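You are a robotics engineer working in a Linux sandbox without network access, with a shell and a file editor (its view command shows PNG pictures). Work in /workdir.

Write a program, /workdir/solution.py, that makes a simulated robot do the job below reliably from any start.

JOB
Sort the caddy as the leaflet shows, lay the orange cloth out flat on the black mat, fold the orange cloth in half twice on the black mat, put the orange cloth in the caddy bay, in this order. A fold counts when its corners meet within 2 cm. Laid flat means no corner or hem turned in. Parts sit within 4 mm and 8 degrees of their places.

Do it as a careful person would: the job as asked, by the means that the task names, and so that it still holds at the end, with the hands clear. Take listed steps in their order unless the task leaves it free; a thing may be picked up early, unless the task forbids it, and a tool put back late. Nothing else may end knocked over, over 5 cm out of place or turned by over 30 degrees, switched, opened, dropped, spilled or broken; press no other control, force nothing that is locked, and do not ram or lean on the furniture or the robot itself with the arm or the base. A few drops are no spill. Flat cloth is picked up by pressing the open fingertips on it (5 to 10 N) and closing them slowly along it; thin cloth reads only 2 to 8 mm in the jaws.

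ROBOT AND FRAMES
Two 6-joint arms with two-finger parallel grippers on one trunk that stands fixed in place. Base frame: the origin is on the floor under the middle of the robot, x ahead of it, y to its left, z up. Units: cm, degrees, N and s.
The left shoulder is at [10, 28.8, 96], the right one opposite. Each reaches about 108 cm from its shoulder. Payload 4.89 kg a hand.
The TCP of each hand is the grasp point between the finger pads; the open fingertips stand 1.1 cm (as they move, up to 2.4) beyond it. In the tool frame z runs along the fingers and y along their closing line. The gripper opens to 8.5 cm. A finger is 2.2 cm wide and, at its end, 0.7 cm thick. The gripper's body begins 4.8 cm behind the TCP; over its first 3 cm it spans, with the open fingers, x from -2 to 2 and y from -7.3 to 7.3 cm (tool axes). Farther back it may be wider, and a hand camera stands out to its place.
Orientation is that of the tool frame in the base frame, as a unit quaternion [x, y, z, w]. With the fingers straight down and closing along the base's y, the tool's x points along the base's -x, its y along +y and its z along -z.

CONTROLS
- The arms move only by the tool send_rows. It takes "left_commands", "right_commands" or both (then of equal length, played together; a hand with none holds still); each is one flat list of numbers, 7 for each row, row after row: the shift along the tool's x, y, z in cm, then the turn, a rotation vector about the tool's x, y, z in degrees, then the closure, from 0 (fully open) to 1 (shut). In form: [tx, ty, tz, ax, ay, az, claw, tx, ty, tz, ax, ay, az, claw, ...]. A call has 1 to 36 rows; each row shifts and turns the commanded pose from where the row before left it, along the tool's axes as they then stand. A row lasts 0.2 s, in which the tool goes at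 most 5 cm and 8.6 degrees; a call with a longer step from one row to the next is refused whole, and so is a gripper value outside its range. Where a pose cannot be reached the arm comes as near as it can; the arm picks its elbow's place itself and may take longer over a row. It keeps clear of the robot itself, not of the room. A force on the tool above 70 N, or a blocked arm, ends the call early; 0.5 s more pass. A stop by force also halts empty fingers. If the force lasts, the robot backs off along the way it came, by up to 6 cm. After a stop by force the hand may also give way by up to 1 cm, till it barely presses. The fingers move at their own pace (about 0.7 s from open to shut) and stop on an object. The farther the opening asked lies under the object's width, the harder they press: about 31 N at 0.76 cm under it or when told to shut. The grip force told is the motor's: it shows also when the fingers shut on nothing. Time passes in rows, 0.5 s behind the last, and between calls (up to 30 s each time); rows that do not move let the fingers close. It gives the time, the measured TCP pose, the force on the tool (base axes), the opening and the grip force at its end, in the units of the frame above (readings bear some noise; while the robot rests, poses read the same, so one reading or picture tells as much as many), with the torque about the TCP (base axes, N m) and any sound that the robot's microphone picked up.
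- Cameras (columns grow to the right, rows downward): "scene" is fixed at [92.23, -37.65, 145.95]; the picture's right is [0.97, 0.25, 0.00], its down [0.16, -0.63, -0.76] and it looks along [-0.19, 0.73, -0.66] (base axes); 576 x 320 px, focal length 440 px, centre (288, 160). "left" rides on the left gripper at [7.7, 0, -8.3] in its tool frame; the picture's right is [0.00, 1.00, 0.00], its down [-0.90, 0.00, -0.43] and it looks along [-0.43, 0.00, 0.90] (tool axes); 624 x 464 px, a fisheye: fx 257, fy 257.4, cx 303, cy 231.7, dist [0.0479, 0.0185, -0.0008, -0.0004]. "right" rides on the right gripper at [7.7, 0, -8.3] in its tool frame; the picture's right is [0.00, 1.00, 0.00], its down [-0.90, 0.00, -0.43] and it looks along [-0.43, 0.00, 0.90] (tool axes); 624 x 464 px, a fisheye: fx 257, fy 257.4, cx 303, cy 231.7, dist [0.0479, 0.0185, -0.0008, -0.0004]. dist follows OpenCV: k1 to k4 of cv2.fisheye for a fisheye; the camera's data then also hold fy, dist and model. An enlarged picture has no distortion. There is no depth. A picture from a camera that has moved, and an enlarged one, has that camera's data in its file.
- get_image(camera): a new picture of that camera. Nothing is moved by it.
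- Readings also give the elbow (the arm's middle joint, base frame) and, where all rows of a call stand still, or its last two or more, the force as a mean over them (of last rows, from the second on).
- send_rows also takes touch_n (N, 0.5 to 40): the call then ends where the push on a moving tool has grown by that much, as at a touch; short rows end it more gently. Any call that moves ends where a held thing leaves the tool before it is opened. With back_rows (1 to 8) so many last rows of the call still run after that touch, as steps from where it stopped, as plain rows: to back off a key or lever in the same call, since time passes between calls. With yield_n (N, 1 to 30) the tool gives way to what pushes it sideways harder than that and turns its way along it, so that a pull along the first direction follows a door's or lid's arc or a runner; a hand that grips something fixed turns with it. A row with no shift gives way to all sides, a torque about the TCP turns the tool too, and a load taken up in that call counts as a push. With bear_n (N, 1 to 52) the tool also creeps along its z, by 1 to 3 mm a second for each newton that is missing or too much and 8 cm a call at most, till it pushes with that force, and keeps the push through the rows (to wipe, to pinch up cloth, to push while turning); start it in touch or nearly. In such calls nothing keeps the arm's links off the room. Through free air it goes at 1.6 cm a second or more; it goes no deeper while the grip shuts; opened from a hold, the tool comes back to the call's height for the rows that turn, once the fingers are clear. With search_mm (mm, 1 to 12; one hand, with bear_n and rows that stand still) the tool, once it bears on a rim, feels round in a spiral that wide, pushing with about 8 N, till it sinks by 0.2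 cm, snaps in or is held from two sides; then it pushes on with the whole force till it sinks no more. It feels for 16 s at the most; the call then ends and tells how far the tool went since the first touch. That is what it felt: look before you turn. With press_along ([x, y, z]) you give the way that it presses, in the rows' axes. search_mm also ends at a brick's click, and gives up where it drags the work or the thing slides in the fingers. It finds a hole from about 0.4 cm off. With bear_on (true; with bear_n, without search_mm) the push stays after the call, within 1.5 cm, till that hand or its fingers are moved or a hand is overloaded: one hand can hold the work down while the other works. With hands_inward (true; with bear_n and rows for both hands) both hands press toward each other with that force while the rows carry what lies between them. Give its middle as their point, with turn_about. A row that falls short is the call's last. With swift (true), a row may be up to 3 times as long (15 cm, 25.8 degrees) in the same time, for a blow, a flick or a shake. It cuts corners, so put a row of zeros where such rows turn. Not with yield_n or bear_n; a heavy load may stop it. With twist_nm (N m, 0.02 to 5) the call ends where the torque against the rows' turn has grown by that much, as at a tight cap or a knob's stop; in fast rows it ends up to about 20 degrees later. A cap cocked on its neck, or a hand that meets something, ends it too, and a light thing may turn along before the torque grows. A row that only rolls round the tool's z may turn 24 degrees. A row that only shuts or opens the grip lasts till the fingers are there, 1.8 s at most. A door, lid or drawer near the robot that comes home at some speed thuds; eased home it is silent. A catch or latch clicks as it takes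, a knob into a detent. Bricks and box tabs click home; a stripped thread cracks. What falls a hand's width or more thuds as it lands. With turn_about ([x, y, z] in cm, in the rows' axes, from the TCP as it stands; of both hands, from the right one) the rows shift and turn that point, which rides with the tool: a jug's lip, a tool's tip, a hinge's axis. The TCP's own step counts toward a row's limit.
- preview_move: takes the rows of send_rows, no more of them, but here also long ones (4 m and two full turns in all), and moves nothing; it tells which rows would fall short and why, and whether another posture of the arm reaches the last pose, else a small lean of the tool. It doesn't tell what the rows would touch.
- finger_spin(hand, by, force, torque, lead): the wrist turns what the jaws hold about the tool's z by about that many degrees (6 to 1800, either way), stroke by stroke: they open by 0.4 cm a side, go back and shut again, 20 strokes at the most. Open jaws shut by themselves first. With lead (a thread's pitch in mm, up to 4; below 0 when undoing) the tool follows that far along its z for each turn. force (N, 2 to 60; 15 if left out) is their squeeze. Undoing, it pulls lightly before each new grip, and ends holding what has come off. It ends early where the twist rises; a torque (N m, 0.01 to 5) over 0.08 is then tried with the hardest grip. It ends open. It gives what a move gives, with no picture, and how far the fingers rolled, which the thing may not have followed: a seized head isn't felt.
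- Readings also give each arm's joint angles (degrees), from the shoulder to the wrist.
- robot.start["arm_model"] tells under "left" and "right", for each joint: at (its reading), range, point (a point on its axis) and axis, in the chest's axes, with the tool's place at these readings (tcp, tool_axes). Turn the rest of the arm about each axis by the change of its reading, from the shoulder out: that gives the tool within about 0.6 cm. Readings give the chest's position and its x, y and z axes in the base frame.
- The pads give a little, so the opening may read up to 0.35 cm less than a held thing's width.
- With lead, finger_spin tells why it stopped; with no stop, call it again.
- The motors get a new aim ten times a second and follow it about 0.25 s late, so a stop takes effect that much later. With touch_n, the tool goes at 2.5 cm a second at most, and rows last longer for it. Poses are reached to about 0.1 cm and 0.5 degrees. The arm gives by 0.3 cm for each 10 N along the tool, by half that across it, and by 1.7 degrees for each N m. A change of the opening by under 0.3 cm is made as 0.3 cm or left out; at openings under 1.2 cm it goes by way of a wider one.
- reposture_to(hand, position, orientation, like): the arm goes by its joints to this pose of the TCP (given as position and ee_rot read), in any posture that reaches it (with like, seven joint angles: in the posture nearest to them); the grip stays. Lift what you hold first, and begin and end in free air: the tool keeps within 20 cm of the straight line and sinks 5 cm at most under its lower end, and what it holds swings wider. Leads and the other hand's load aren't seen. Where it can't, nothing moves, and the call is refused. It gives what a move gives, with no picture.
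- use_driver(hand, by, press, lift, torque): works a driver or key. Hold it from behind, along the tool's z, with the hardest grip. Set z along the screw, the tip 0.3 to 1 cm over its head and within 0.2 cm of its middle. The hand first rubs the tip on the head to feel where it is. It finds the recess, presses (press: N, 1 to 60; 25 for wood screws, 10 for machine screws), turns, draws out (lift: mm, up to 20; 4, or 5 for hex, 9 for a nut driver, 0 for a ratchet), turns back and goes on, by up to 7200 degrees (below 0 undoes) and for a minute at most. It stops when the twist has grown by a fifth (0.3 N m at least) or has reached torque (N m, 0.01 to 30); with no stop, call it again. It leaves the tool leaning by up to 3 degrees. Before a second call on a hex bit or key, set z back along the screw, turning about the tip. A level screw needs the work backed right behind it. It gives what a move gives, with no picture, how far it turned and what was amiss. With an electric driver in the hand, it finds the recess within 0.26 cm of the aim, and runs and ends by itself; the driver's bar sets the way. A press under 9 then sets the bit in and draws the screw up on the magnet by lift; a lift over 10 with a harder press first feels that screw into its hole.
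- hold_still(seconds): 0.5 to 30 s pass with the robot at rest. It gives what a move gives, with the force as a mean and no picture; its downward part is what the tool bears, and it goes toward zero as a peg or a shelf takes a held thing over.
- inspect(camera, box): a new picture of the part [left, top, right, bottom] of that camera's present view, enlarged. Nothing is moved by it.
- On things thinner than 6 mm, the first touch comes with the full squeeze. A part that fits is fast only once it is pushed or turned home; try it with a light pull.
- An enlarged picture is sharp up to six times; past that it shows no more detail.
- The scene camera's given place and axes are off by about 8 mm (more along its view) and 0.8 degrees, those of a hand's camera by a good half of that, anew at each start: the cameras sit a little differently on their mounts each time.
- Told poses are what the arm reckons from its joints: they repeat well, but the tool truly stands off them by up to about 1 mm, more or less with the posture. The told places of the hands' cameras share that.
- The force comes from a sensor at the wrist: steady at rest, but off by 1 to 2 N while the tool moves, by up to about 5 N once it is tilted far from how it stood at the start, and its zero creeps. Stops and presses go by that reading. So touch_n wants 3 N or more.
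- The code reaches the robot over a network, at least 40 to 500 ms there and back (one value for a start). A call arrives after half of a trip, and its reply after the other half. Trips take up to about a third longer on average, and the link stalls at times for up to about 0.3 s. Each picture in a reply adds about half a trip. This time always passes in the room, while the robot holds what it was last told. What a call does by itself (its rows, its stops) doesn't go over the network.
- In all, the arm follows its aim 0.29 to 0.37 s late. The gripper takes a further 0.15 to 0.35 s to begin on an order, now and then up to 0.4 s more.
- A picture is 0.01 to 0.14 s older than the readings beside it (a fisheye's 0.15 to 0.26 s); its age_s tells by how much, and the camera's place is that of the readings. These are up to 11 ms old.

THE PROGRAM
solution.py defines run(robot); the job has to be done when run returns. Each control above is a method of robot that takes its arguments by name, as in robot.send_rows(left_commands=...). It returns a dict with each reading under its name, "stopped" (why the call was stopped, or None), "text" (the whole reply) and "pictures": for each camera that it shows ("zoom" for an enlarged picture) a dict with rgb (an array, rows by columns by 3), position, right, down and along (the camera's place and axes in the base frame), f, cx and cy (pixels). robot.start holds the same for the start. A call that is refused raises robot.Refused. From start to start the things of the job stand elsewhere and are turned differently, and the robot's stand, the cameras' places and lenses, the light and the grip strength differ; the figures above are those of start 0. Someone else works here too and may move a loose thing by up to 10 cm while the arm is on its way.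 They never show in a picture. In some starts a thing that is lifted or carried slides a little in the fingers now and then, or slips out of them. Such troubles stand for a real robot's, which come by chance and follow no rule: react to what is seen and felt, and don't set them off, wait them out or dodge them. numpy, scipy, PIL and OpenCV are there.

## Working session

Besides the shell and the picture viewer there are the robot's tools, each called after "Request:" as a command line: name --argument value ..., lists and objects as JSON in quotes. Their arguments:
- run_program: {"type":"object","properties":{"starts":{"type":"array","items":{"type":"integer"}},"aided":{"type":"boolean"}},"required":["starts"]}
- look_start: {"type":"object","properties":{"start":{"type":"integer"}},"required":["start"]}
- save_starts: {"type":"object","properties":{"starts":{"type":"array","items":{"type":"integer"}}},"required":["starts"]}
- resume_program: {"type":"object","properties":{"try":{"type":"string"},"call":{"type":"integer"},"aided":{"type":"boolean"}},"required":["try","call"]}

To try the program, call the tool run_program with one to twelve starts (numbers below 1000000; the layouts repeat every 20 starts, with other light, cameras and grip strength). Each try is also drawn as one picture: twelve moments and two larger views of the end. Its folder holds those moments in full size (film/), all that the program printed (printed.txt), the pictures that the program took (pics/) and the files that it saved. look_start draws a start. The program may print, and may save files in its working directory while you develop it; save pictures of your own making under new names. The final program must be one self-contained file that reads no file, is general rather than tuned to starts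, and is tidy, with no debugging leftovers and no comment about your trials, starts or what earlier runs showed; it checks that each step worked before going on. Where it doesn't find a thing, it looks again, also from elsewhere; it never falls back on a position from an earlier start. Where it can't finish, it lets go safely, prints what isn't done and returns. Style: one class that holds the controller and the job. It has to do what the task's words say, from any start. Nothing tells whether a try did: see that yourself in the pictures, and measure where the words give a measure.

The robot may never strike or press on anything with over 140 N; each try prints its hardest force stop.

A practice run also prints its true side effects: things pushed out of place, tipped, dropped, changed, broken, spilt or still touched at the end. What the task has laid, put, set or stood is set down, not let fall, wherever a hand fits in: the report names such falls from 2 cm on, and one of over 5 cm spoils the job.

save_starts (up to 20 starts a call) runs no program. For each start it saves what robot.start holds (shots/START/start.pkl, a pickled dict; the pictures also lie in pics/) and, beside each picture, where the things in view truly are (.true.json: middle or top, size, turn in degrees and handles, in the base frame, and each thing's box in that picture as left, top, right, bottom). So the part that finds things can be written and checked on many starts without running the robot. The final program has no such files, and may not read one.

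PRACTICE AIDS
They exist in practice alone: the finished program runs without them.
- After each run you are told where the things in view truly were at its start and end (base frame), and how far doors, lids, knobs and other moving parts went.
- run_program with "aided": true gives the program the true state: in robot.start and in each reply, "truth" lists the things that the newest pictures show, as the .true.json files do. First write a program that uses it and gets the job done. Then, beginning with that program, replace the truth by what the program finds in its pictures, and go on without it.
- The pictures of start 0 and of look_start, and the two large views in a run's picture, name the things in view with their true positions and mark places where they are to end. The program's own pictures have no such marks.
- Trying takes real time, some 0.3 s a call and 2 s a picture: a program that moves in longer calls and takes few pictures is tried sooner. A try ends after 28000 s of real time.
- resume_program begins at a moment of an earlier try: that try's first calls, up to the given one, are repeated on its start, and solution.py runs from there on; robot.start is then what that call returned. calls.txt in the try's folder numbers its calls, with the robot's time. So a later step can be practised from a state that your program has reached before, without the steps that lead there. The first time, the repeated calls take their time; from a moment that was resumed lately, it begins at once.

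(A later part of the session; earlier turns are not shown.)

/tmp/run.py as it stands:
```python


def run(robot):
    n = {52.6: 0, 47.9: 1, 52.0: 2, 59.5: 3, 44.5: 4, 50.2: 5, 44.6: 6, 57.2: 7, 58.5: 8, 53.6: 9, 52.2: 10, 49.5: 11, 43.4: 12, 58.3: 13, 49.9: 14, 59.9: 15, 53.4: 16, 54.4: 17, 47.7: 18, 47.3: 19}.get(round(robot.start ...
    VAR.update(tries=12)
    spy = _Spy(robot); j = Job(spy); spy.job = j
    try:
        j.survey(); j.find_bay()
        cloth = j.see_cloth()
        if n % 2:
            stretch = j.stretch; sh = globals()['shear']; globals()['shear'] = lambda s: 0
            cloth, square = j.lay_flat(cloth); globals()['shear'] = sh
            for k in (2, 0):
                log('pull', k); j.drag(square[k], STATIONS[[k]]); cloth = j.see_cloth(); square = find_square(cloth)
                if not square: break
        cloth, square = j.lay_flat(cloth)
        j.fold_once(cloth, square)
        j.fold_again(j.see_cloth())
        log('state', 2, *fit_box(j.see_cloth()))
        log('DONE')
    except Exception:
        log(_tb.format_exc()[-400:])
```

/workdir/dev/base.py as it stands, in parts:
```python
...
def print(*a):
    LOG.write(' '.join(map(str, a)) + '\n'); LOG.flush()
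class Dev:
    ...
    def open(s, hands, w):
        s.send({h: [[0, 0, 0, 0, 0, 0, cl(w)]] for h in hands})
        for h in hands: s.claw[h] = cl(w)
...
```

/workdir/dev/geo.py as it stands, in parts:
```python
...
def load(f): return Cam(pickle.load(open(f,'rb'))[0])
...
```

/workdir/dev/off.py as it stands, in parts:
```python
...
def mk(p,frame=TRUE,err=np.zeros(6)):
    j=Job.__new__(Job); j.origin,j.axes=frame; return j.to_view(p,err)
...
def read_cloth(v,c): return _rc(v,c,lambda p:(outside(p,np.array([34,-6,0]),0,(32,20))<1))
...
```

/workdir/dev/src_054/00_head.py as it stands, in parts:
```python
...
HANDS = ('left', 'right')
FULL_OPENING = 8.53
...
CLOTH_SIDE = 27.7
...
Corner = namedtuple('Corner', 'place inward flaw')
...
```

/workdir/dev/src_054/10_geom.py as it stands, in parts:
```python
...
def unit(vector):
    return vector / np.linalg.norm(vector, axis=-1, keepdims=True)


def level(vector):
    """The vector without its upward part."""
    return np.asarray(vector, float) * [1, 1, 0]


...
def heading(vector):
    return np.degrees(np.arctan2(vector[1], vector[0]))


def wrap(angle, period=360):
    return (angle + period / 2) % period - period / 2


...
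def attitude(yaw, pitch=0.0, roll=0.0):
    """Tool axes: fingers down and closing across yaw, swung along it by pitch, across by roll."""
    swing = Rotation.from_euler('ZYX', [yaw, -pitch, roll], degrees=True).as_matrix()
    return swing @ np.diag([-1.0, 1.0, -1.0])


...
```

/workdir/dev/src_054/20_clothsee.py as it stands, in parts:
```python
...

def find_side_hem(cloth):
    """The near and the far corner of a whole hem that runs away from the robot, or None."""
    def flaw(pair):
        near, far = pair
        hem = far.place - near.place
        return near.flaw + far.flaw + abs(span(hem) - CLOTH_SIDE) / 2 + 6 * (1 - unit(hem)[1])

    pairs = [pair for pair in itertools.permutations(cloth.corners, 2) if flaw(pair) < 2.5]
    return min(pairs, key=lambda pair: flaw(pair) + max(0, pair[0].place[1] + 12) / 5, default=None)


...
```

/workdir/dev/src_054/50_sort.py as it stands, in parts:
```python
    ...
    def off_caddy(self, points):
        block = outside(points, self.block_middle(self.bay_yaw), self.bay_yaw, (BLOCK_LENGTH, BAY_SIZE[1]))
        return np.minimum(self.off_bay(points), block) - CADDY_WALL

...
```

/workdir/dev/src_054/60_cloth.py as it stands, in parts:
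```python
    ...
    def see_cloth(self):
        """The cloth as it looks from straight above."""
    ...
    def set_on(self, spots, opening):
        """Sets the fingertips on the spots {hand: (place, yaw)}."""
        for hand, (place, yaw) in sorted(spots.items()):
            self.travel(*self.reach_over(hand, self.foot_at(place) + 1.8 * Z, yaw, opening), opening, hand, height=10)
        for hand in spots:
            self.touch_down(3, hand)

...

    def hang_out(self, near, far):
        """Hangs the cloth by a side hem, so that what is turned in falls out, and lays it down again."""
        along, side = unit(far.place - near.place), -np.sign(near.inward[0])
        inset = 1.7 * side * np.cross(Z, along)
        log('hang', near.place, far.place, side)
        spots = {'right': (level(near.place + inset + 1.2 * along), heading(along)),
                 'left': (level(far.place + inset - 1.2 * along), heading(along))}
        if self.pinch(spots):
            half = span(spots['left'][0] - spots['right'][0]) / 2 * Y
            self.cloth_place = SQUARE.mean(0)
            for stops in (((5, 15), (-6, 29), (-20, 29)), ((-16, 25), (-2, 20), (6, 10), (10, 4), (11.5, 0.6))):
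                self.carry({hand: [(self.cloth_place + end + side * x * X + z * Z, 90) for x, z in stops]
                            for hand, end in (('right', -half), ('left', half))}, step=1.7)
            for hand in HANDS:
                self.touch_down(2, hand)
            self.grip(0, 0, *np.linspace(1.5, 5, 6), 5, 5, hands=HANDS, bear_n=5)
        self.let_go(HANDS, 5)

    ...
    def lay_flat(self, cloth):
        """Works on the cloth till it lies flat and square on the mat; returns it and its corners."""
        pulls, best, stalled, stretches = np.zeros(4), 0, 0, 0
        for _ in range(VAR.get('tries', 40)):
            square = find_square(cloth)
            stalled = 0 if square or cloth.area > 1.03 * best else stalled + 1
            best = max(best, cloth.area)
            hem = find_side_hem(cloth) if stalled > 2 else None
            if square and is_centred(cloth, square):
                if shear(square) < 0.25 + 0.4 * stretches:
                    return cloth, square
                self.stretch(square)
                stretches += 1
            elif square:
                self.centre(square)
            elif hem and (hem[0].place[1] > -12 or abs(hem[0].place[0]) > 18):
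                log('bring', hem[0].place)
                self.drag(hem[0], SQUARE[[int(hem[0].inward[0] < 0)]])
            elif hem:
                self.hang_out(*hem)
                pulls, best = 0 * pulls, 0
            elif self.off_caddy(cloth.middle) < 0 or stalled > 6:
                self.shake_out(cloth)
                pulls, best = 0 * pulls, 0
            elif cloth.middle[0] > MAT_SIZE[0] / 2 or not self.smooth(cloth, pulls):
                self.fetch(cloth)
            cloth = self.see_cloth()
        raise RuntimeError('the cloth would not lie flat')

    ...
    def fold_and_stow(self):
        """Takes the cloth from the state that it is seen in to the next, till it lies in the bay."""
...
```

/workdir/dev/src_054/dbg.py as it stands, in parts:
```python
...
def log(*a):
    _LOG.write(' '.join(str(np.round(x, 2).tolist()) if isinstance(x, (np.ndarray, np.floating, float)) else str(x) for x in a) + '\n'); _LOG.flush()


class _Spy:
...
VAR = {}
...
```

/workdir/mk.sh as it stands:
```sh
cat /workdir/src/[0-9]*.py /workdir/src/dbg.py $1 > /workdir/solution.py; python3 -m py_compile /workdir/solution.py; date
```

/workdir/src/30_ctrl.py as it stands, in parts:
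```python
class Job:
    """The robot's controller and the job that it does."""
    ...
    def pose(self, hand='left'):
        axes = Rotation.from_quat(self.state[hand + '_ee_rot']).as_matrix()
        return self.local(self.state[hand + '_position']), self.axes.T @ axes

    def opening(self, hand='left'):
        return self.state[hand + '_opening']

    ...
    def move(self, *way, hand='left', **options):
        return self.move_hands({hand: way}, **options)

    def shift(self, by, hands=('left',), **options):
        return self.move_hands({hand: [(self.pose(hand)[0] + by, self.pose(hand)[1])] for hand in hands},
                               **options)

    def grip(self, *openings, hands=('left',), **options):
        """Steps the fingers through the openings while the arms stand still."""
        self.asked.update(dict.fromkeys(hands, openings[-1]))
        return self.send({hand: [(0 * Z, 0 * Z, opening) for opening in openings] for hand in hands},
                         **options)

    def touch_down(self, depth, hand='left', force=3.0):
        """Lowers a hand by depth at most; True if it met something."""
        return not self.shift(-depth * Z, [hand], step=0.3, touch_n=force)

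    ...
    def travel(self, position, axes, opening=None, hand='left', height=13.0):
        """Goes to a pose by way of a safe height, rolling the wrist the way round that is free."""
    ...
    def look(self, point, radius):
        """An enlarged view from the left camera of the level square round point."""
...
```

```bash
cd /workdir && ls runs/057_start54; cat > /tmp/rs.py <<'E'


def restore54(robot):
    spy = _Spy(robot); spy.start = _pk.load(open('/workdir/shots/54/start.pkl', 'rb'))
    j = Job(spy); spy.job = j; D = _pk.load(open('/workdir/runs/057_start54/frame.pkl', 'rb'))
    j.origin, j.axes = D['frame']; j.mount_error = D['err']; j.gains = D['gains']
    j.table_edge, j.bay, j.bay_yaw = D['edge'], D['bay'], D['yaw']
    j.state = robot.send_rows(left_commands=[0.0] * 7)
    j.asked = {hand: j.opening(hand) for hand in HANDS}
    j.cloth_place = 0 * Z
    return j


def close(j, point, yaws=(180, 90)):
    for yaw in yaws:
        axes = attitude(yaw, 0)
        j.travel(level(point) + 5 * Z - 2 * axes[:, 0], axes, FULL_OPENING); j.grip(FULL_OPENING)
        j.look(level(point), 4)
E
cat /tmp/rs.py > /tmp/run.py; cat >> /tmp/run.py <<'E'


def run(robot):
    j = restore54(robot)
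    try:
        cloth = j.see_cloth()
        tip = cloth.edge[(cloth.edge @ (X - Y)).argmax()]
        close(j, tip, (180, 135, 45, -45))
    except Exception:
        log(_tb.format_exc()[-600:])
E
sh mk.sh /tmp/run.py; cat dev/pm.py
```

```text
calls.txt
film
film.png
frame.pkl
log.txt
p001.pkl
p002.pkl
p003.pkl
p004.pkl
p005.pkl
p006.pkl
p007.pkl
p008.pkl
p009.pkl
p010.pkl
p011.pkl
pics
printed.txt
solution.py
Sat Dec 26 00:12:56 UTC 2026
# montage of pickled pictures: pm.py cols width files...
import sys,pickle,cv2,numpy as np,os
cols=int(sys.argv[1]); W=int(sys.argv[2]); ims=[]
for f in sys.argv[3:]:
    im=pickle.load(open(f,'rb'))['pic']['rgb'][:,:,::-1]; h=int(im.shape[0]*W/im.shape[1]); im=cv2.resize(im,(W,h),interpolation=cv2.INTER_AREA)
    cv2.putText(im,f.split('/')[-2].split('start')[-1]+' '+os.path.basename(f)[:-4],(3,14),0,0.5,(0,255,255),1); ims.append(im)
rows=[]
for i in range(0,len(ims),cols):
    r=ims[i:i+cols]; H=max(a.shape[0] for a in r)
    rows.append(np.hstack([np.pad(a,((0,H-a.shape[0]),(0,0),(0,0))) for a in r]+[np.zeros((H,W,3),np.uint8)]*(cols-len(r))))
cv2.imwrite('/workdir/v/m.png',np.vstack(rows))
```

Request:
resume_program --try "054_start54" --call 316 --aided true

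```text
start 54: the program ran to its end; ended at 591 s after 16 calls; force stops 0; side effects: none; picture: runs/058_start54/film.png
truly, at the start (base frame, cm): blue guitar polish bottle middle [83.8, 27.0, 79.1], turned -45.0 degrees; yellow fretboard oil bottle middle [88.5, 22.3, 78.6], turned -45.0 degrees; green string cleaner bottle middle [77.4, 25.2, 78.1], turned -45.0 degrees; white nut lubricant bottle middle [86.8, 15.9, 77.6], turned -45.0 degrees; red wax pot middle [75.7, 18.9, 76.5], turned -45.0 degrees; purple coarse fret eraser middle [80.4, 14.2, 76.7], turned -45.0 degrees; pink fine fret eraser middle [82.1, 20.6, 76.7], turned -45.0 degrees; orange cloth middle [96.6, 35.7, 75.6], its own corners [[96.6, 45.8, 74.1], [87.1, 35.0, 74.1], [99.2, 26.5, 74.1], [108.1, 36.4, 74.2]], 32% lying open; black mat top [66.5, 44.6, 74.2], turned -45.0 degrees; caddy bay top [82.1, 20.6, 74.7], turned -45.0 degrees
truly, at the end (base frame, cm): blue guitar polish bottle middle [95.6, 16.3, 79.1], turned -45.0 degrees; yellow fretboard oil bottle middle [100.0, 12.0, 78.6], turned -45.0 degrees; green string cleaner bottle middle [91.8, 12.6, 78.1], turned -45.0 degrees; white nut lubricant bottle middle [96.7, 8.7, 77.6], turned -46.0 degrees; red wax pot middle [87.0, 7.7, 76.5], turned -45.0 degrees; purple coarse fret eraser middle [93.7, 5.5, 76.7], turned -44.0 degrees; pink fine fret eraser middle [90.6, 2.5, 76.7], turned -45.0 degrees; orange cloth middle [64.7, 48.9, 74.4], its own corners [[46.6, 44.8, 76.3], [67.4, 32.1, 76.9], [83.6, 52.7, 74.3], [61.1, 66.8, 75.4]], 100% lying open; black mat top [66.5, 44.6, 74.2], turned -45.0 degrees; caddy bay top [82.1, 20.6, 74.7], turned -45.0 degrees; care kit caddy middle [86.3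, 16.3, 75.3], turned -45.0 degrees
```

```bash
cd /workdir && cat runs/058_start54/log.txt; python3 dev/pm.py 3 500 runs/058_start54/p*.pkl
```

```text
  #3 pic p001 left
     true cloth [[-14.2, -14.0, 2.2], [9.4, -8.3, 2.8], [6.4, 17.7, 0.2], [-19.5, 11.8, 1.3]] 1.0 2.7
     cloth area 0.97 [-3.98, 1.79, 0.15] corners [6.2, 18.2]:0.5 [-19.7, 11.4]:0.9 [-15.4, -14.2]:0.9 t 569.7 wall 4931
  #6 pic p002 left
  #9 pic p003 left
  #12 pic p004 left
  #15 pic p005 left
```

View /workdir/v/m.png

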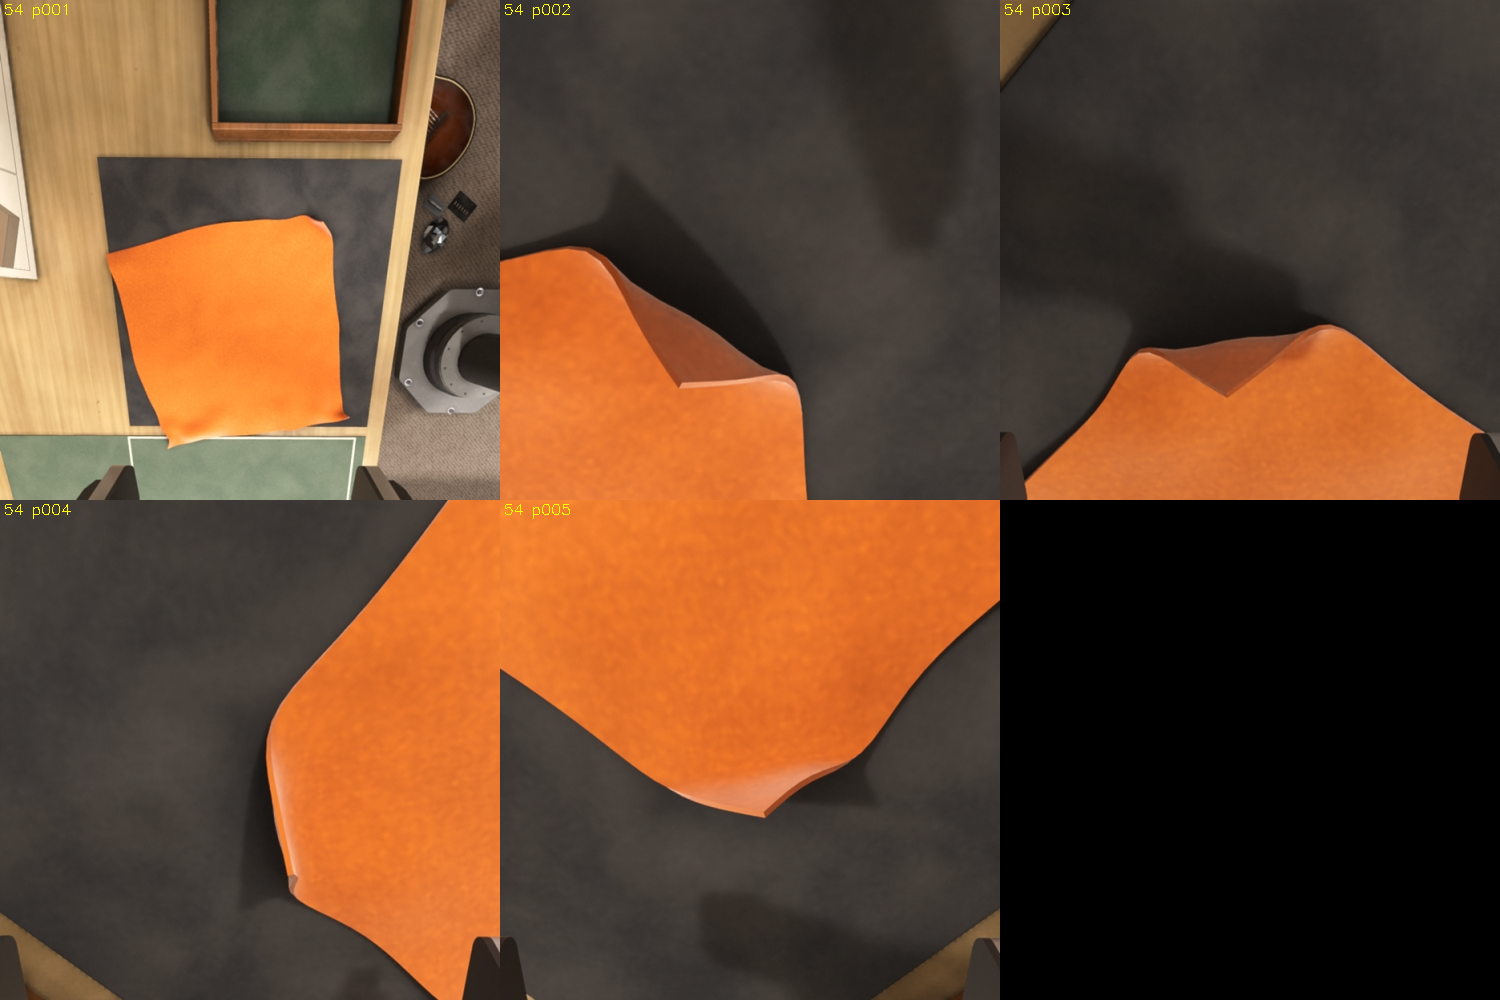

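```bash
cd /workdir && sed -n 27,48p src/10_geom.py; sed -n 73,84p src/50_sort.py; cat /tmp/rs.py > /tmp/run.py; cat >> /tmp/run.py <<'E'


def iron(j, tip, inward, opening=0.0):
    j.set_on({'left': (level(tip + 4 * inward), wrap(heading(inward), 180) + 180 * (wrap(heading(inward), 180) < 0))}, opening)
    log('touch', j.pose()[0], j.state['left_contact_force'])
    position, axes = j.pose()
    j.move((position + 0.3 * Z, axes), (position + 0.3 * Z - 4.6 * inward, axes), step=0.6)
    j.touch_down(1)
    j.grip(0, 0, 0, 0, 0, bear_n=5)
    j.shift(5 * Z, step=1.5)


def run(robot):
    j = restore54(robot)
    try:
        cloth = j.see_cloth()
        out = unit(level(np.array([9.4, -8.3, 0]) - cloth.middle))
        tip = cloth.edge[(cloth.edge @ out).argmax()]
        near = cloth.edge[cloth.edge @ out > tip @ out - 0.7].mean(0)
        log('tip', tip, near, out)
        iron(j, near, -out)
        close(j, near, (135, 45))
        cloth = j.see_cloth()
        j.robot.hold_still(seconds=8)
        cloth = j.see_cloth()
    except Exception:
        log(_tb.format_exc()[-600:])
E
sh mk.sh /tmp/run.py
```

```text
def spin(angle):
    """Turn about the upright."""
    return Rotation.from_euler('z', angle, degrees=True).as_matrix()


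def attitude(yaw, pitch=0.0, roll=0.0):
    """Tool axes: fingers down and closing across yaw, swung along it by pitch, across by roll."""
    swing = Rotation.from_euler('ZYX', [yaw, -pitch, roll], degrees=True).as_matrix()
    return swing @ np.diag([-1.0, 1.0, -1.0])


def finger_length(opening):
    """How far the fingertips stand beyond the TCP."""
    return np.sqrt(5.75 ** 2 - (3.7 - (FULL_OPENING - opening) / 2) ** 2) - 3.3


def tcp_over(tip, axes, opening=0.0):
    """The TCP that puts the fingertips' middle over tip and their lowest edge at its height."""
    rise = 1.1 * abs(axes[2, 0]) + (opening / 2 + 0.7) * abs(axes[2, 1])
    return tip - axes[:, 2] * finger_length(opening) + rise * Z


    # ------------------------------------------------------------ finding the parts

    def foot_at(self, point):
        """The place under point on which a part would stand."""
        if self.off_bay(point) < 0:
            height = BAY_FLOOR
        elif self.off_caddy(point) < 0:
            height = CADDY_TOP
        else:
            height = 0 if outside(point, 0, 0, MAT_SIZE) < 0 else TABLE_TOP
        return level(point) + height * Z

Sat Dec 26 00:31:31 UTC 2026
```

Request:
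resume_program --try "054_start54" --call 316 --aided true

```text
start 54: the program ran to its end; ended at 609 s after 23 calls; force stops 0; side effects: none; picture: runs/059_start54/film.png
truly, at the start (base frame, cm): blue guitar polish bottle middle [83.8, 27.0, 79.1], turned -45.0 degrees; yellow fretboard oil bottle middle [88.5, 22.3, 78.6], turned -45.0 degrees; green string cleaner bottle middle [77.4, 25.2, 78.1], turned -45.0 degrees; white nut lubricant bottle middle [86.8, 15.9, 77.6], turned -45.0 degrees; red wax pot middle [75.7, 18.9, 76.5], turned -45.0 degrees; purple coarse fret eraser middle [80.4, 14.2, 76.7], turned -45.0 degrees; pink fine fret eraser middle [82.1, 20.6, 76.7], turned -45.0 degrees; orange cloth middle [96.6, 35.7, 75.6], its own corners [[96.6, 45.8, 74.1], [87.1, 35.0, 74.1], [99.2, 26.5, 74.1], [108.1, 36.4, 74.2]], 32% lying open; black mat top [66.5, 44.6, 74.2], turned -45.0 degrees; caddy bay top [82.1, 20.6, 74.7], turned -45.0 degrees
truly, at the end (base frame, cm): blue guitar polish bottle middle [95.6, 16.3, 79.1], turned -45.0 degrees; yellow fretboard oil bottle middle [100.0, 12.0, 78.6], turned -45.0 degrees; green string cleaner bottle middle [91.8, 12.6, 78.1], turned -45.0 degrees; white nut lubricant bottle middle [96.7, 8.7, 77.6], turned -46.0 degrees; red wax pot middle [87.0, 7.7, 76.5], turned -45.0 degrees; purple coarse fret eraser middle [93.7, 5.5, 76.7], turned -44.0 degrees; pink fine fret eraser middle [90.6, 2.5, 76.7], turned -45.0 degrees; orange cloth middle [64.8, 48.2, 74.4], its own corners [[46.6, 44.1, 76.3], [67.7, 29.2, 75.9], [83.7, 52.1, 74.3], [61.3, 66.3, 75.4]], 100% lying open; black mat top [66.5, 44.6, 74.2], turned -45.0 degrees; caddy bay top [82.1, 20.6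, 74.7], turned -45.0 degrees
```

```bash
cd /workdir && d=$(ls -d runs/* | tail -1); cat $d/log.txt; python3 dev/pm.py 4 380 $d/p00[2-5].pkl
```

```text
  #3 pic p001 left
     true cloth [[-14.2, -14.0, 2.2], [9.4, -8.3, 2.8], [6.4, 17.7, 0.2], [-19.5, 11.8, 1.3]] 1.0 2.7
     cloth area 0.98 [-4.03, 1.8, 0.15] corners [6.2, 18.2]:0.5 [-19.7, 11.4]:0.8 [-15.4, -14.2]:0.8 t 569.7 wall 5126
tip [9.98, -9.0, 0.15] [9.76, -8.75, 0.15] [0.8, -0.6, -0.0]
touch [6.46, -6.34, 2.65] [0.8, 0.7, 1.4]
  #12 pic p002 left
  #15 pic p003 left
  #18 pic p004 left
     true cloth [[-13.7, -14.5, 2.2], [11.7, -10.2, 1.8], [6.8, 17.4, 0.2], [-19.0, 11.6, 1.3]] 1.0 2.1
     cloth area 0.99 [-3.42, 1.29, 0.15] corners [-14.7, -14.7]:1.0 [12.4, -10.7]:0.4 [6.8, 17.7]:0.2 [-19.1, 11.2]:0.7 t 597.3 wall 5179
  #22 pic p005 left
     true cloth [[-13.7, -14.5, 2.2], [11.7, -10.2, 1.8], [6.8, 17.4, 0.2], [-19.0, 11.6, 1.3]] 1.0 2.1
     cloth area 0.99 [-3.43, 1.33, 0.15] corners [12.4, -10.7]:0.3 [6.8, 17.7]:0.2 [-19.1, 11.2]:0.6 [-14.8, -14.7]:0.9 t 608.6 wall 5191
```

View /workdir/v/m.png

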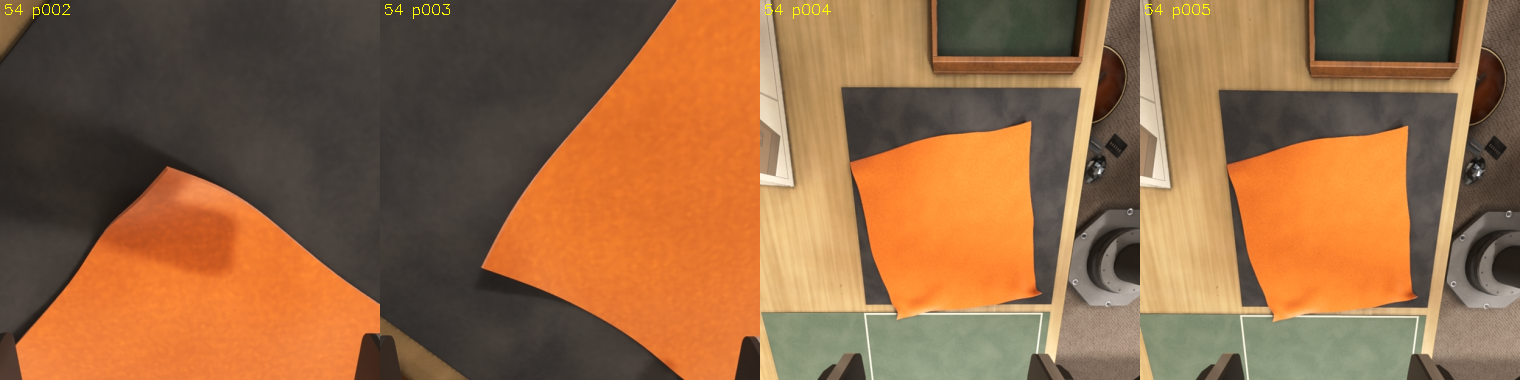

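```bash
cd /workdir && cat > /tmp/seq.py <<'E'
import glob,re,sys
for d in sorted(glob.glob('runs/0[345]*')):
    try: L=open(d+'/log.txt').read().split('\n')
    except: continue
    seq=[];pic=None;T=None
    for i,l in enumerate(L):
        m=re.search(r'pic (p\d+)',l)
        if m: pic=m.group(1)
        m=re.search(r'true cloth (\[\[.*\]\]) ([\d.]+)',l)
        if m: T=eval(m.group(1))
        m=re.search(r'cloth area ([\d.]+).*corners (.*) t ',l)
        if m:
            fl=[float(x) for x in re.findall(r':([\d.]+)',m.group(2))]
            act=next((x.split()[0] for x in L[i+1:i+4] if x and x.split()[0] in('pull','sweep','flank','hang','bring','shake','centre','stretch','shear')),'')
            seq.append((pic,float(m.group(1)),sorted(fl),act,T and [t[2] for t in T])); T=None
    s=[q for q in seq if q[1]>=0.95 and q[3] in('pull','hang','bring','shake','sweep','flank')]
    if s:
        print(d[5:],' | '.join('%s %.2f %s %s%s'%(q[0],q[1],','.join(map(str,q[2])),q[3],' z%.1f'%max(q[4]) if q[4] else '') for q in s[:5]), len(s))
E
python3 /tmp/seq.py | cut -c1-260
```

```text
030_start10 p041 0.96 0.4,0.4,0.5,0.6 pull z0.3 1
030_start3 p053 0.97 0.3,0.4,0.4,0.7 pull z0.5 1
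030_start4 p041 0.95 0.2,0.4,0.4,0.7 pull z0.3 | p043 0.95 0.3,0.4,0.5,0.6 pull z0.3 | p044 0.95 0.4,0.4,0.5,0.6 pull z0.3 | p045 0.95 0.4,0.4,0.5,0.6 pull z0.7 | p066 0.95 0.4,0.5,0.6,0.7 pull z0.4 5
031_start0 p014 0.97 0.4,0.4,0.4,0.5 pull z0.3 1
031_start16 p013 0.95 0.3,0.4,0.4,0.8 pull z0.5 | p014 0.96 0.4,0.4,0.4,0.7 pull z0.5 2
031_start17 p013 0.95 0.2,0.3,0.4,1.1 pull z0.6 | p014 0.98 0.3,0.4,0.4,0.4 pull z0.5 2
031_start19 p015 0.97 0.3,0.3,0.3,0.6 pull z0.2 | p016 0.97 0.3,0.3,0.4,0.6 pull z0.2 2
031_start4 p013 0.95 0.4,0.5,0.6,1.1 pull z0.6 | p014 0.97 0.3,0.4,0.5,0.6 pull z0.6 2
031_start5 p014 0.96 0.4,0.4,0.5,0.8 pull z0.3 1
031_start6 p013 0.95 0.4,0.4,0.4,0.9 pull z0.5 1
032_start0 p015 0.95 0.4,0.4,0.4,3.4 pull z0.8 | p017 0.96 0.3,0.4,0.4,3.3 pull z0.8 | p018 0.95 0.3,0.4,0.4,3.1 pull z0.8 | p020 0.95 0.3,0.4,0.5,2.3,3.1 shake z0.9 4
032_start1 p013 0.95 0.3,0.3,0.3,1.0 pull z0.7 | p014 0.97 0.3,0.3,0.4,0.6 pull z0.7 | p020 0.98 0.2,0.3,0.3,0.4 pull z0.5 | p037 0.95 0.3,0.3,0.3,0.4 pull z0.5 | p042 0.95 0.2,0.3,0.3,0.4 pull z0.5 5
032_start3 p013 0.95 0.3,0.4,0.4,1.1 pull z0.6 | p014 0.97 0.2,0.4,0.4,0.6 pull z0.6 | p020 0.96 0.3,0.3,0.4,0.4 pull z0.4 | p025 0.96 0.3,0.3,0.3,0.3 pull z0.4 | p031 0.95 0.3,0.3,0.4,0.4 pull z0.4 6
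032_start4 p013 0.95 0.4,0.5,0.5,1.0 pull z0.6 | p014 0.98 0.4,0.4,0.4,0.7 pull z0.6 | p020 0.96 0.4,0.4,0.4,0.5 pull z0.5 | p037 0.96 0.3,0.4,0.5,0.5 pull z0.4 | p043 0.96 0.4,0.4,0.4,0.5 pull z0.4 5
032_start5 p013 0.96 0.4,0.4,0.5,0.7 pull z0.5 | p035 0.95 0.4,0.4,0.4,0.5 pull z0.3 2
032_start6 p014 0.97 0.3,0.4,0.4,0.4 pull z0.5 | p032 0.95 0.4,0.4,0.4,0.4 pull z0.3 | p055 0.95 0.3,0.4,0.4,0.4 pull z0.3 3
032_start7 p013 0.95 0.3,0.3,0.4,1.1 pull z0.5 | p014 0.97 0.3,0.3,0.4,0.5 pull z0.5 | p020 0.95 0.2,0.2,0.3,0.4 pull z0.3 3
035_start2 p017 0.98 0.4,0.6,0.7,0.7 pull z1.5 | p018 0.98 0.4,0.4,0.6,0.6 pull z1.7 2
036_start2 p004 0.98 0.2,0.3,0.4,0.4 pull z0.3 | p005 0.97 0.3,0.4,0.4,0.5 pull z0.3 | p008 1.02 0.3,0.3,0.3,0.4 hang z0.3 | p009 1.02 0.3,0.3,0.4,0.6 hang z0.3 | p010 1.02 0.2,0.3,0.3,0.4 hang z0.3 13
037_start2 p016 0.98 0.3,0.3,0.4,0.7 pull z0.2 1
037_start6 p015 0.95 0.4,0.4,0.5,0.5 pull z0.2 1
038_start0 p016 0.98 0.3,0.3,0.5,0.6 pull z0.3 1
039_start21 p056 0.96 0.3,0.3,0.4,0.4 pull z0.2 | p075 0.96 0.4,0.4,0.5,0.6 pull z0.6 | p077 0.97 0.4,0.4,0.5,1.0 pull z0.7 | p078 0.95 0.4,0.4,0.5,0.6 hang z1.5 | p080 0.96 0.4,0.6,0.7,0.8 pull z0.5 17
039_start22 p051 0.99 0.4,0.5,0.6,1.0 pull z0.5 1
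039_start29 p050 0.97 0.4,0.4,0.4,1.4 pull z0.2 1
039_start31 p050 0.96 0.2,0.4,0.4,0.6 pull z0.3 | p051 0.97 0.4,0.4,0.4,0.5 pull z0.4 2
043_start34 p049 0.98 0.4,0.4,0.4,0.7 pull z0.1 | p054 0.98 0.4,0.4,0.4,1.0 pull z0.1 2
043_start35 p049 1.00 0.4,0.4,0.4,0.5 pull z0.4 1
043_start39 p064 0.98 0.4,0.7,0.9,1.3 pull z0.3 1
045_start2 p017 0.96 0.3,0.3,0.4,0.6 pull z0.3 | p018 0.96 0.3,0.4,0.4,0.7 pull z0.3 | p019 0.98 0.3,0.3,0.5,0.7 pull z0.3 3
046_start11 p016 1.00 0.3,0.3,0.4,0.7 pull z0.8 | p017 1.01 0.4,0.4,0.4,0.6 pull z0.8 2
046_start5 p016 1.00 0.3,0.4,0.4,0.4 pull z0.4 | p017 1.01 0.5,0.5,0.5,0.5 pull z0.5 2
046_start7 p015 0.96 0.3,0.4,0.5,1.8 pull z1.1 | p017 1.00 0.3,0.4,0.4,0.5 pull z1.1 | p018 1.00 0.3,0.4,0.4,0.5 pull z1.0 3
046_start8 p015 0.98 0.3,0.5,0.6,1.5 pull z1.0 1
046_start9 p016 1.01 0.3,0.4,0.4,0.5 pull z0.8 | p017 1.01 0.2,0.4,0.4,0.5 pull z0.8 2
053_start48 p050 0.96 0.4,0.4,0.5,2.0 pull z0.6 1
```

```bash
cd /workdir && cat > /tmp/rd.py <<'E'
exec(open('/workdir/dev/off.py').read())
import json
D=pickle.load(open('/workdir/runs/057_start54/frame.pkl','rb'))
for f in sorted(glob.glob('runs/054_start54/pics/*_zoom.json')):
    n=int(os.path.basename(f)[:3])
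    if n<290 or n>530: continue
    J=json.load(open(f)); J['rgb']=np.clip(cv2.imread(f[:-4]+'png')[:,:,::-1]*D['gains'],0,255).astype(np.uint8); J.setdefault('f',J.get('focal'))
    c=read_cloth(mk(J,D['frame'],D['err']),0.15*Z)
    print(n,'%.2f'%(c.area/CLOTH_SIDE**2),*['%s:%.1f'%(k.place[:2].round().astype(int).tolist(),k.flaw) for k in c.corners])
E
python3 /tmp/rd.py; cat /tmp/rs.py > /tmp/run.py; cat >> /tmp/run.py <<'E'


def iron(j, tip, inward, beyond, rows):
    j.set_on({'left': (level(tip + 4 * inward), wrap(heading(inward) - 90, 180) + 90)}, 0)
    position, axes = j.pose()
    j.move((position + 0.3 * Z, axes), (position + 0.3 * Z - (4 + beyond) * inward, axes), step=0.6)
    j.touch_down(1)
    j.grip(*[0] * rows, bear_n=5)
    j.shift(5 * Z, step=1.5)


def run(robot):
    j = restore54(robot)
    try:
        cloth = j.see_cloth()
        out = unit(level(np.array([9.4, -8.3, 0]) - cloth.middle))
        near = cloth.edge[cloth.edge @ out > (cloth.edge @ out).max() - 0.7].mean(0)
        iron(j, near, -out, 2.0, 5)
        cloth = j.see_cloth()
        for goal, rows in ((X - Y, 36), (-X - Y, 5), (-X - Y, 36)):
            c = max(cloth.corners, key=lambda c: c.place @ goal)
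            iron(j, c.place, c.inward, -1.2, rows)
            cloth = j.see_cloth()
    except Exception:
        log(_tb.format_exc()[-600:])
E
sh mk.sh /tmp/run.py
```

```text
295 0.79 [11, -4]:1.7 [10, 15]:0.3 [-18, 10]:0.4 [-14, -15]:1.1
304 0.79 [15, -18]:1.4 [18, 1]:0.2 [-7, 7]:0.4 [-13, -16]:0.8
313 0.93 [-5, -15]:2.2 [10, -12]:0.9 [15, 9]:0.3 [-13, 14]:0.3 [-18, -14]:0.6
321 0.95 [-11, -12]:0.4 [15, 18]:0.4 [-13, 16]:0.3
330 0.94 [-13, -14]:0.2 [15, -4]:1.1 [14, 16]:0.3 [-14, 14]:0.3
339 0.91 [14, -18]:1.3 [19, 1]:0.9 [-5, 10]:0.3 [-15, -16]:0.3
361 0.97 [6, 18]:0.5 [-20, 11]:0.8 [-15, -14]:0.8
369 1.00 [12, -10]:1.5 [15, 18]:0.4 [-12, 18]:0.7 [-14, -8]:0.5
378 0.98 [14, -18]:1.9 [16, -16]:2.0 [19, 10]:0.7 [-8, 12]:0.9 [-11, -15]:0.8
386 1.01 [7, -11]:1.6 [9, -9]:2.0 [11, 17]:0.3 [-16, 18]:0.4 [-18, -9]:0.5
395 0.97 [-14, -15]:0.3 [11, -10]:1.7 [12, -8]:2.0 [8, 18]:0.5 [-17, 10]:3.1
403 0.90 [10, -13]:1.2 [8, 15]:0.3 [-17, 10]:4.1 [-16, -14]:0.3
406 0.90 [10, -12]:1.2 [8, 15]:0.3 [-17, 10]:4.0 [-16, -14]:0.3
415 0.90 [10, -12]:1.4 [8, 15]:0.3 [-17, 10]:4.4 [-16, -14]:0.3
436 0.91 [13, -15]:1.7 [19, 12]:0.9 [-6, 14]:0.4 [-10, -14]:0.3
445 0.98 [8, -20]:1.4 [11, -17]:2.5 [14, 7]:0.3 [-11, 10]:0.4 [-17, -17]:0.3
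453 0.98 [-8, -14]:0.3 [15, -10]:1.3 [15, 18]:0.5 [-10, 14]:0.8
462 0.96 [18, 10]:0.8 [-7, 11]:0.7 [-10, -17]:0.3
470 1.00 [12, -15]:2.1 [16, 13]:0.4 [-11, 14]:0.4 [-13, -14]:0.3
491 0.98 [10, -13]:1.7 [11, 15]:0.4 [-13, 13]:0.8 [-14, -15]:0.8
500 1.00 [-11, -11]:0.8 [13, -10]:1.7 [15, 18]:0.5 [-11, 16]:0.7
508 0.98 [15, -17]:1.8 [19, 11]:0.4 [-7, 11]:0.7 [-10, -16]:0.8
516 1.01 [-15, -12]:0.8 [10, -11]:1.8 [13, 17]:0.5 [-15, 17]:0.5
525 1.00 [-14, -15]:0.6 [11, -12]:1.7 [11, 17]:0.4 [-16, 13]:0.4
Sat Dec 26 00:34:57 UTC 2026
```

Request:
resume_program --try "054_start54" --call 316 --aided true

```text
start 54: the program ran to its end; ended at 656 s after 40 calls; force stops 0; side effects: none; picture: runs/060_start54/film.png
truly, at the start (base frame, cm): blue guitar polish bottle middle [83.8, 27.0, 79.1], turned -45.0 degrees; yellow fretboard oil bottle middle [88.5, 22.3, 78.6], turned -45.0 degrees; green string cleaner bottle middle [77.4, 25.2, 78.1], turned -45.0 degrees; white nut lubricant bottle middle [86.8, 15.9, 77.6], turned -45.0 degrees; red wax pot middle [75.7, 18.9, 76.5], turned -45.0 degrees; purple coarse fret eraser middle [80.4, 14.2, 76.7], turned -45.0 degrees; pink fine fret eraser middle [82.1, 20.6, 76.7], turned -45.0 degrees; orange cloth middle [96.6, 35.7, 75.6], its own corners [[96.6, 45.8, 74.1], [87.1, 35.0, 74.1], [99.2, 26.5, 74.1], [108.1, 36.4, 74.2]], 32% lying open; black mat top [66.5, 44.6, 74.2], turned -45.0 degrees; caddy bay top [82.1, 20.6, 74.7], turned -45.0 degrees
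truly, at the end (base frame, cm): blue guitar polish bottle middle [95.6, 16.3, 79.1], turned -45.0 degrees; yellow fretboard oil bottle middle [100.0, 12.0, 78.6], turned -45.0 degrees; green string cleaner bottle middle [91.8, 12.6, 78.1], turned -45.0 degrees; white nut lubricant bottle middle [96.7, 8.7, 77.6], turned -46.0 degrees; red wax pot middle [87.0, 7.7, 76.5], turned -45.0 degrees; purple coarse fret eraser middle [93.7, 5.5, 76.7], turned -44.0 degrees; pink fine fret eraser middle [90.6, 2.5, 76.7], turned -45.0 degrees; orange cloth middle [65.2, 45.2, 74.4], its own corners [[45.8, 41.3, 75.1], [68.1, 26.2, 75.9], [84.2, 49.0, 74.3], [61.8, 63.4, 75.6]], 100% lying open; black mat top [66.5, 44.6, 74.2], turned -45.0 degrees; caddy bay top [82.1, 20.6, 74.7], turned -45.0 degrees
```

```bash
cd /workdir && d=$(ls -d runs/* | tail -1); cat $d/log.txt
```

```text
  #3 pic p001 left
     true cloth [[-14.2, -14.0, 2.2], [9.4, -8.3, 2.8], [6.4, 17.7, 0.2], [-19.5, 11.8, 1.3]] 1.0 2.7
     cloth area 0.98 [-4.02, 1.8, 0.15] corners [6.2, 18.2]:0.5 [-19.7, 11.4]:0.8 [-15.4, -14.1]:0.7 t 569.7 wall 5335
  #12 pic p002 left
     true cloth [[-12.5, -15.4, 2.2], [12.9, -11.1, 1.8], [8.1, 16.4, 0.2], [-17.9, 10.7, 1.5]] 1.0 2.1
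     cloth area 1.0 [-2.31, 0.4, 0.15] corners [13.5, -11.6]:0.3 [8.0, 16.6]:0.3 [-18.2, 10.5]:0.8 [-13.6, -15.6]:1.0 t 586.9 wall 5378
  #21 pic p003 left
     true cloth [[-11.5, -16.2, 2.2], [14.1, -12.0, 1.8], [9.4, 15.5, 0.2], [-16.6, 9.9, 1.5]] 1.0 2.1
     cloth area 1.0 [-1.13, -0.45, 0.15] corners [14.8, -12.6]:0.3 [9.3, 15.7]:0.3 [-16.8, 9.6]:0.7 [-12.4, -16.5]:0.9 t 609.5 wall 5424
  #30 pic p004 left
     true cloth [[-12.3, -17.1, 1.2], [14.1, -12.0, 1.8], [9.4, 15.5, 0.2], [-16.6, 9.9, 1.5]] 1.0 1.7
     cloth area 1.0 [-1.21, -0.49, 0.15] corners [14.7, -12.5]:0.4 [9.3, 15.8]:0.3 [-17.0, 9.8]:0.7 [-12.7, -17.2]:0.6 t 629.4 wall 5459
  #39 pic p005 left
     true cloth [[-12.3, -17.1, 1.0], [14.1, -12.0, 1.8], [9.4, 15.5, 0.2], [-16.6, 9.9, 1.5]] 1.0 1.7
     cloth area 1.01 [-1.18, -0.5, 0.15] corners [14.7, -12.5]:0.4 [9.3, 15.8]:0.3 [-16.9, 9.8]:0.7 [-12.7, -17.2]:0.6 t 655.5 wall 5525
```

```bash
cd /workdir && python3 - <<'E'
import re
p='src/20_clothsee.py'; s=open(p).read()
s=s.replace('''def find_side_hem(cloth):''','''def find_curl(cloth):
    """The blunt end of the one spoilt corner of a cloth that otherwise lies flat, or None."""
    sound = [corner.place for corner in cloth.corners if corner.flaw < 1.1]
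    if len(sound) != 3 or cloth.area < 0.96 * CLOTH_SIDE ** 2:
        return None
    inward = unit(level(np.mean(sound, 0) - cloth.middle))
    depth = cloth.edge @ inward
    return Corner(level(cloth.edge[depth < depth.min() + 0.7].mean(0)), inward, 9)


def find_side_hem(cloth):''')
open(p,'w').write(s)
p='src/60_cloth.py'; s=open(p).read()
s=s.replace('''    def hang_out(self, near, far):''','''    def brush(self, curl):
        """Skims the fingertips outward over a corner, to turn its curled tip back out."""
        log('brush', curl.place, curl.inward)
        self.set_on({'left': (curl.place + 4.5 * curl.inward, wrap(heading(curl.inward) - 90, 180) + 90)}, 0)
        self.shift(0.3 * Z)
        self.shift(-6 * curl.inward, step=0.6, touch_n=6)
        self.shift(5 * Z, step=1.5)

    def hang_out(self, near, far):''')
s=s.replace("pulls, best, stalled, stretches = np.zeros(4), 0, 0, 0","pulls, brushes, best, stalled, stretches = np.zeros(4), 0, 0, 0, 0")
s=s.replace('''            hem = find_side_hem(cloth) if stalled > 2 else None
''','''            curl = find_curl(cloth) if brushes < 2 else None
            hem = find_side_hem(cloth) if stalled > 2 else None
''')
s=s.replace('''            elif hem and (hem[0]''','''            elif curl and self.off_caddy(curl.place) > 2.5:
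                self.brush(curl)
                brushes, stalled = brushes + 1, 0
            elif hem and (hem[0]''')
s=s.replace("pulls, best = 0 * pulls, 0","pulls, brushes, best = 0 * pulls, 0, 0")
open(p,'w').write(s)
E
diff -r src dev/src_054; cat /tmp/rs.py > /tmp/run.py; cat >> /tmp/run.py <<'E'


def run(robot):
    j = restore54(robot)
    VAR.update(tries=14)
    try:
        j.fold_and_stow()
        log('DONE')
    except Exception:
        log(_tb.format_exc()[-600:])
E
cp /tmp/run.py /tmp/run54.py; sh mk.sh /tmp/run.py
```

```text
diff -r src/20_clothsee.py dev/src_054/20_clothsee.py
73,82d72
< def find_curl(cloth):
<     """The blunt end of the one spoilt corner of a cloth that otherwise lies flat, or None."""
<     sound = [corner.place for corner in cloth.corners if corner.flaw < 1.1]
<     if len(sound) != 3 or cloth.area < 0.96 * CLOTH_SIDE ** 2:
<         return None
<     inward = unit(level(np.mean(sound, 0) - cloth.middle))
<     depth = cloth.edge @ inward
<     return Corner(level(cloth.edge[depth < depth.min() + 0.7].mean(0)), inward, 9)
< 
< 
diff -r src/60_cloth.py dev/src_054/60_cloth.py
111,118d110
<     def brush(self, curl):
<         """Skims the fingertips outward over a corner, to turn its curled tip back out."""
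<         log('brush', curl.place, curl.inward)
<         self.set_on({'left': (curl.place + 4.5 * curl.inward, wrap(heading(curl.inward) - 90, 180) + 90)}, 0)
<         self.shift(0.3 * Z)
<         self.shift(-6 * curl.inward, step=0.6, touch_n=6)
<         self.shift(5 * Z, step=1.5)
< 
169c161
<         pulls, brushes, best, stalled, stretches = np.zeros(4), 0, 0, 0, 0
---
>         pulls, best, stalled, stretches = np.zeros(4), 0, 0, 0
174d165
<             curl = find_curl(cloth) if brushes < 2 else None
183,185d173
<             elif curl and self.off_caddy(curl.place) > 2.5:
<                 self.brush(curl)
<                 brushes, stalled = brushes + 1, 0
191c179
<                 pulls, brushes, best = 0 * pulls, 0, 0
---
>                 pulls, best = 0 * pulls, 0
194c182
<                 pulls, brushes, best = 0 * pulls, 0, 0
---
>                 pulls, best = 0 * pulls, 0
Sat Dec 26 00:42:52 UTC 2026
```

Request:
resume_program --try "054_start54" --call 316 --aided true

```text
start 54: the program ran to its end; ended at 849 s after 116 calls; force stops 0; side effects: none; picture: runs/061_start54/film.png
truly, at the start (base frame, cm): blue guitar polish bottle middle [83.8, 27.0, 79.1], turned -45.0 degrees; yellow fretboard oil bottle middle [88.5, 22.3, 78.6], turned -45.0 degrees; green string cleaner bottle middle [77.4, 25.2, 78.1], turned -45.0 degrees; white nut lubricant bottle middle [86.8, 15.9, 77.6], turned -45.0 degrees; red wax pot middle [75.7, 18.9, 76.5], turned -45.0 degrees; purple coarse fret eraser middle [80.4, 14.2, 76.7], turned -45.0 degrees; pink fine fret eraser middle [82.1, 20.6, 76.7], turned -45.0 degrees; orange cloth middle [96.6, 35.7, 75.6], its own corners [[96.6, 45.8, 74.1], [87.1, 35.0, 74.1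], [99.2, 26.5, 74.1], [108.1, 36.4, 74.2]], 32% lying open; black mat top [66.5, 44.6, 74.2], turned -45.0 degrees; caddy bay top [82.1, 20.6, 74.7], turned -45.0 degrees
truly, at the end (base frame, cm): blue guitar polish bottle middle [95.6, 16.3, 79.1], turned -45.0 degrees; yellow fretboard oil bottle middle [100.0, 12.0, 78.6], turned -45.0 degrees; green string cleaner bottle middle [91.8, 12.6, 78.1], turned -45.0 degrees; white nut lubricant bottle middle [96.7, 8.7, 77.6], turned -46.0 degrees; red wax pot middle [87.0, 7.7, 76.5], turned -45.0 degrees; purple coarse fret eraser middle [93.7, 5.5, 76.7], turned -44.0 degrees; pink fine fret eraser middle [90.6, 2.5, 76.7], turned -45.0 degrees; orange cloth middle [83.0, 20.7, 75.2], its own corners [[82.4, 10.9, 75.1], [82.9, 12.7, 77.3], [82.6, 11.5, 74.8], [82.6, 11.3, 75.0]], 28% lying open; black mat top [66.5, 44.6, 74.2], turned -45.0 degrees; caddy bay top [82.1, 20.6, 74.7], turned -45.0 degrees; care kit caddy middle [86.3, 16.3, 75.3], turned -45.0 degrees
```

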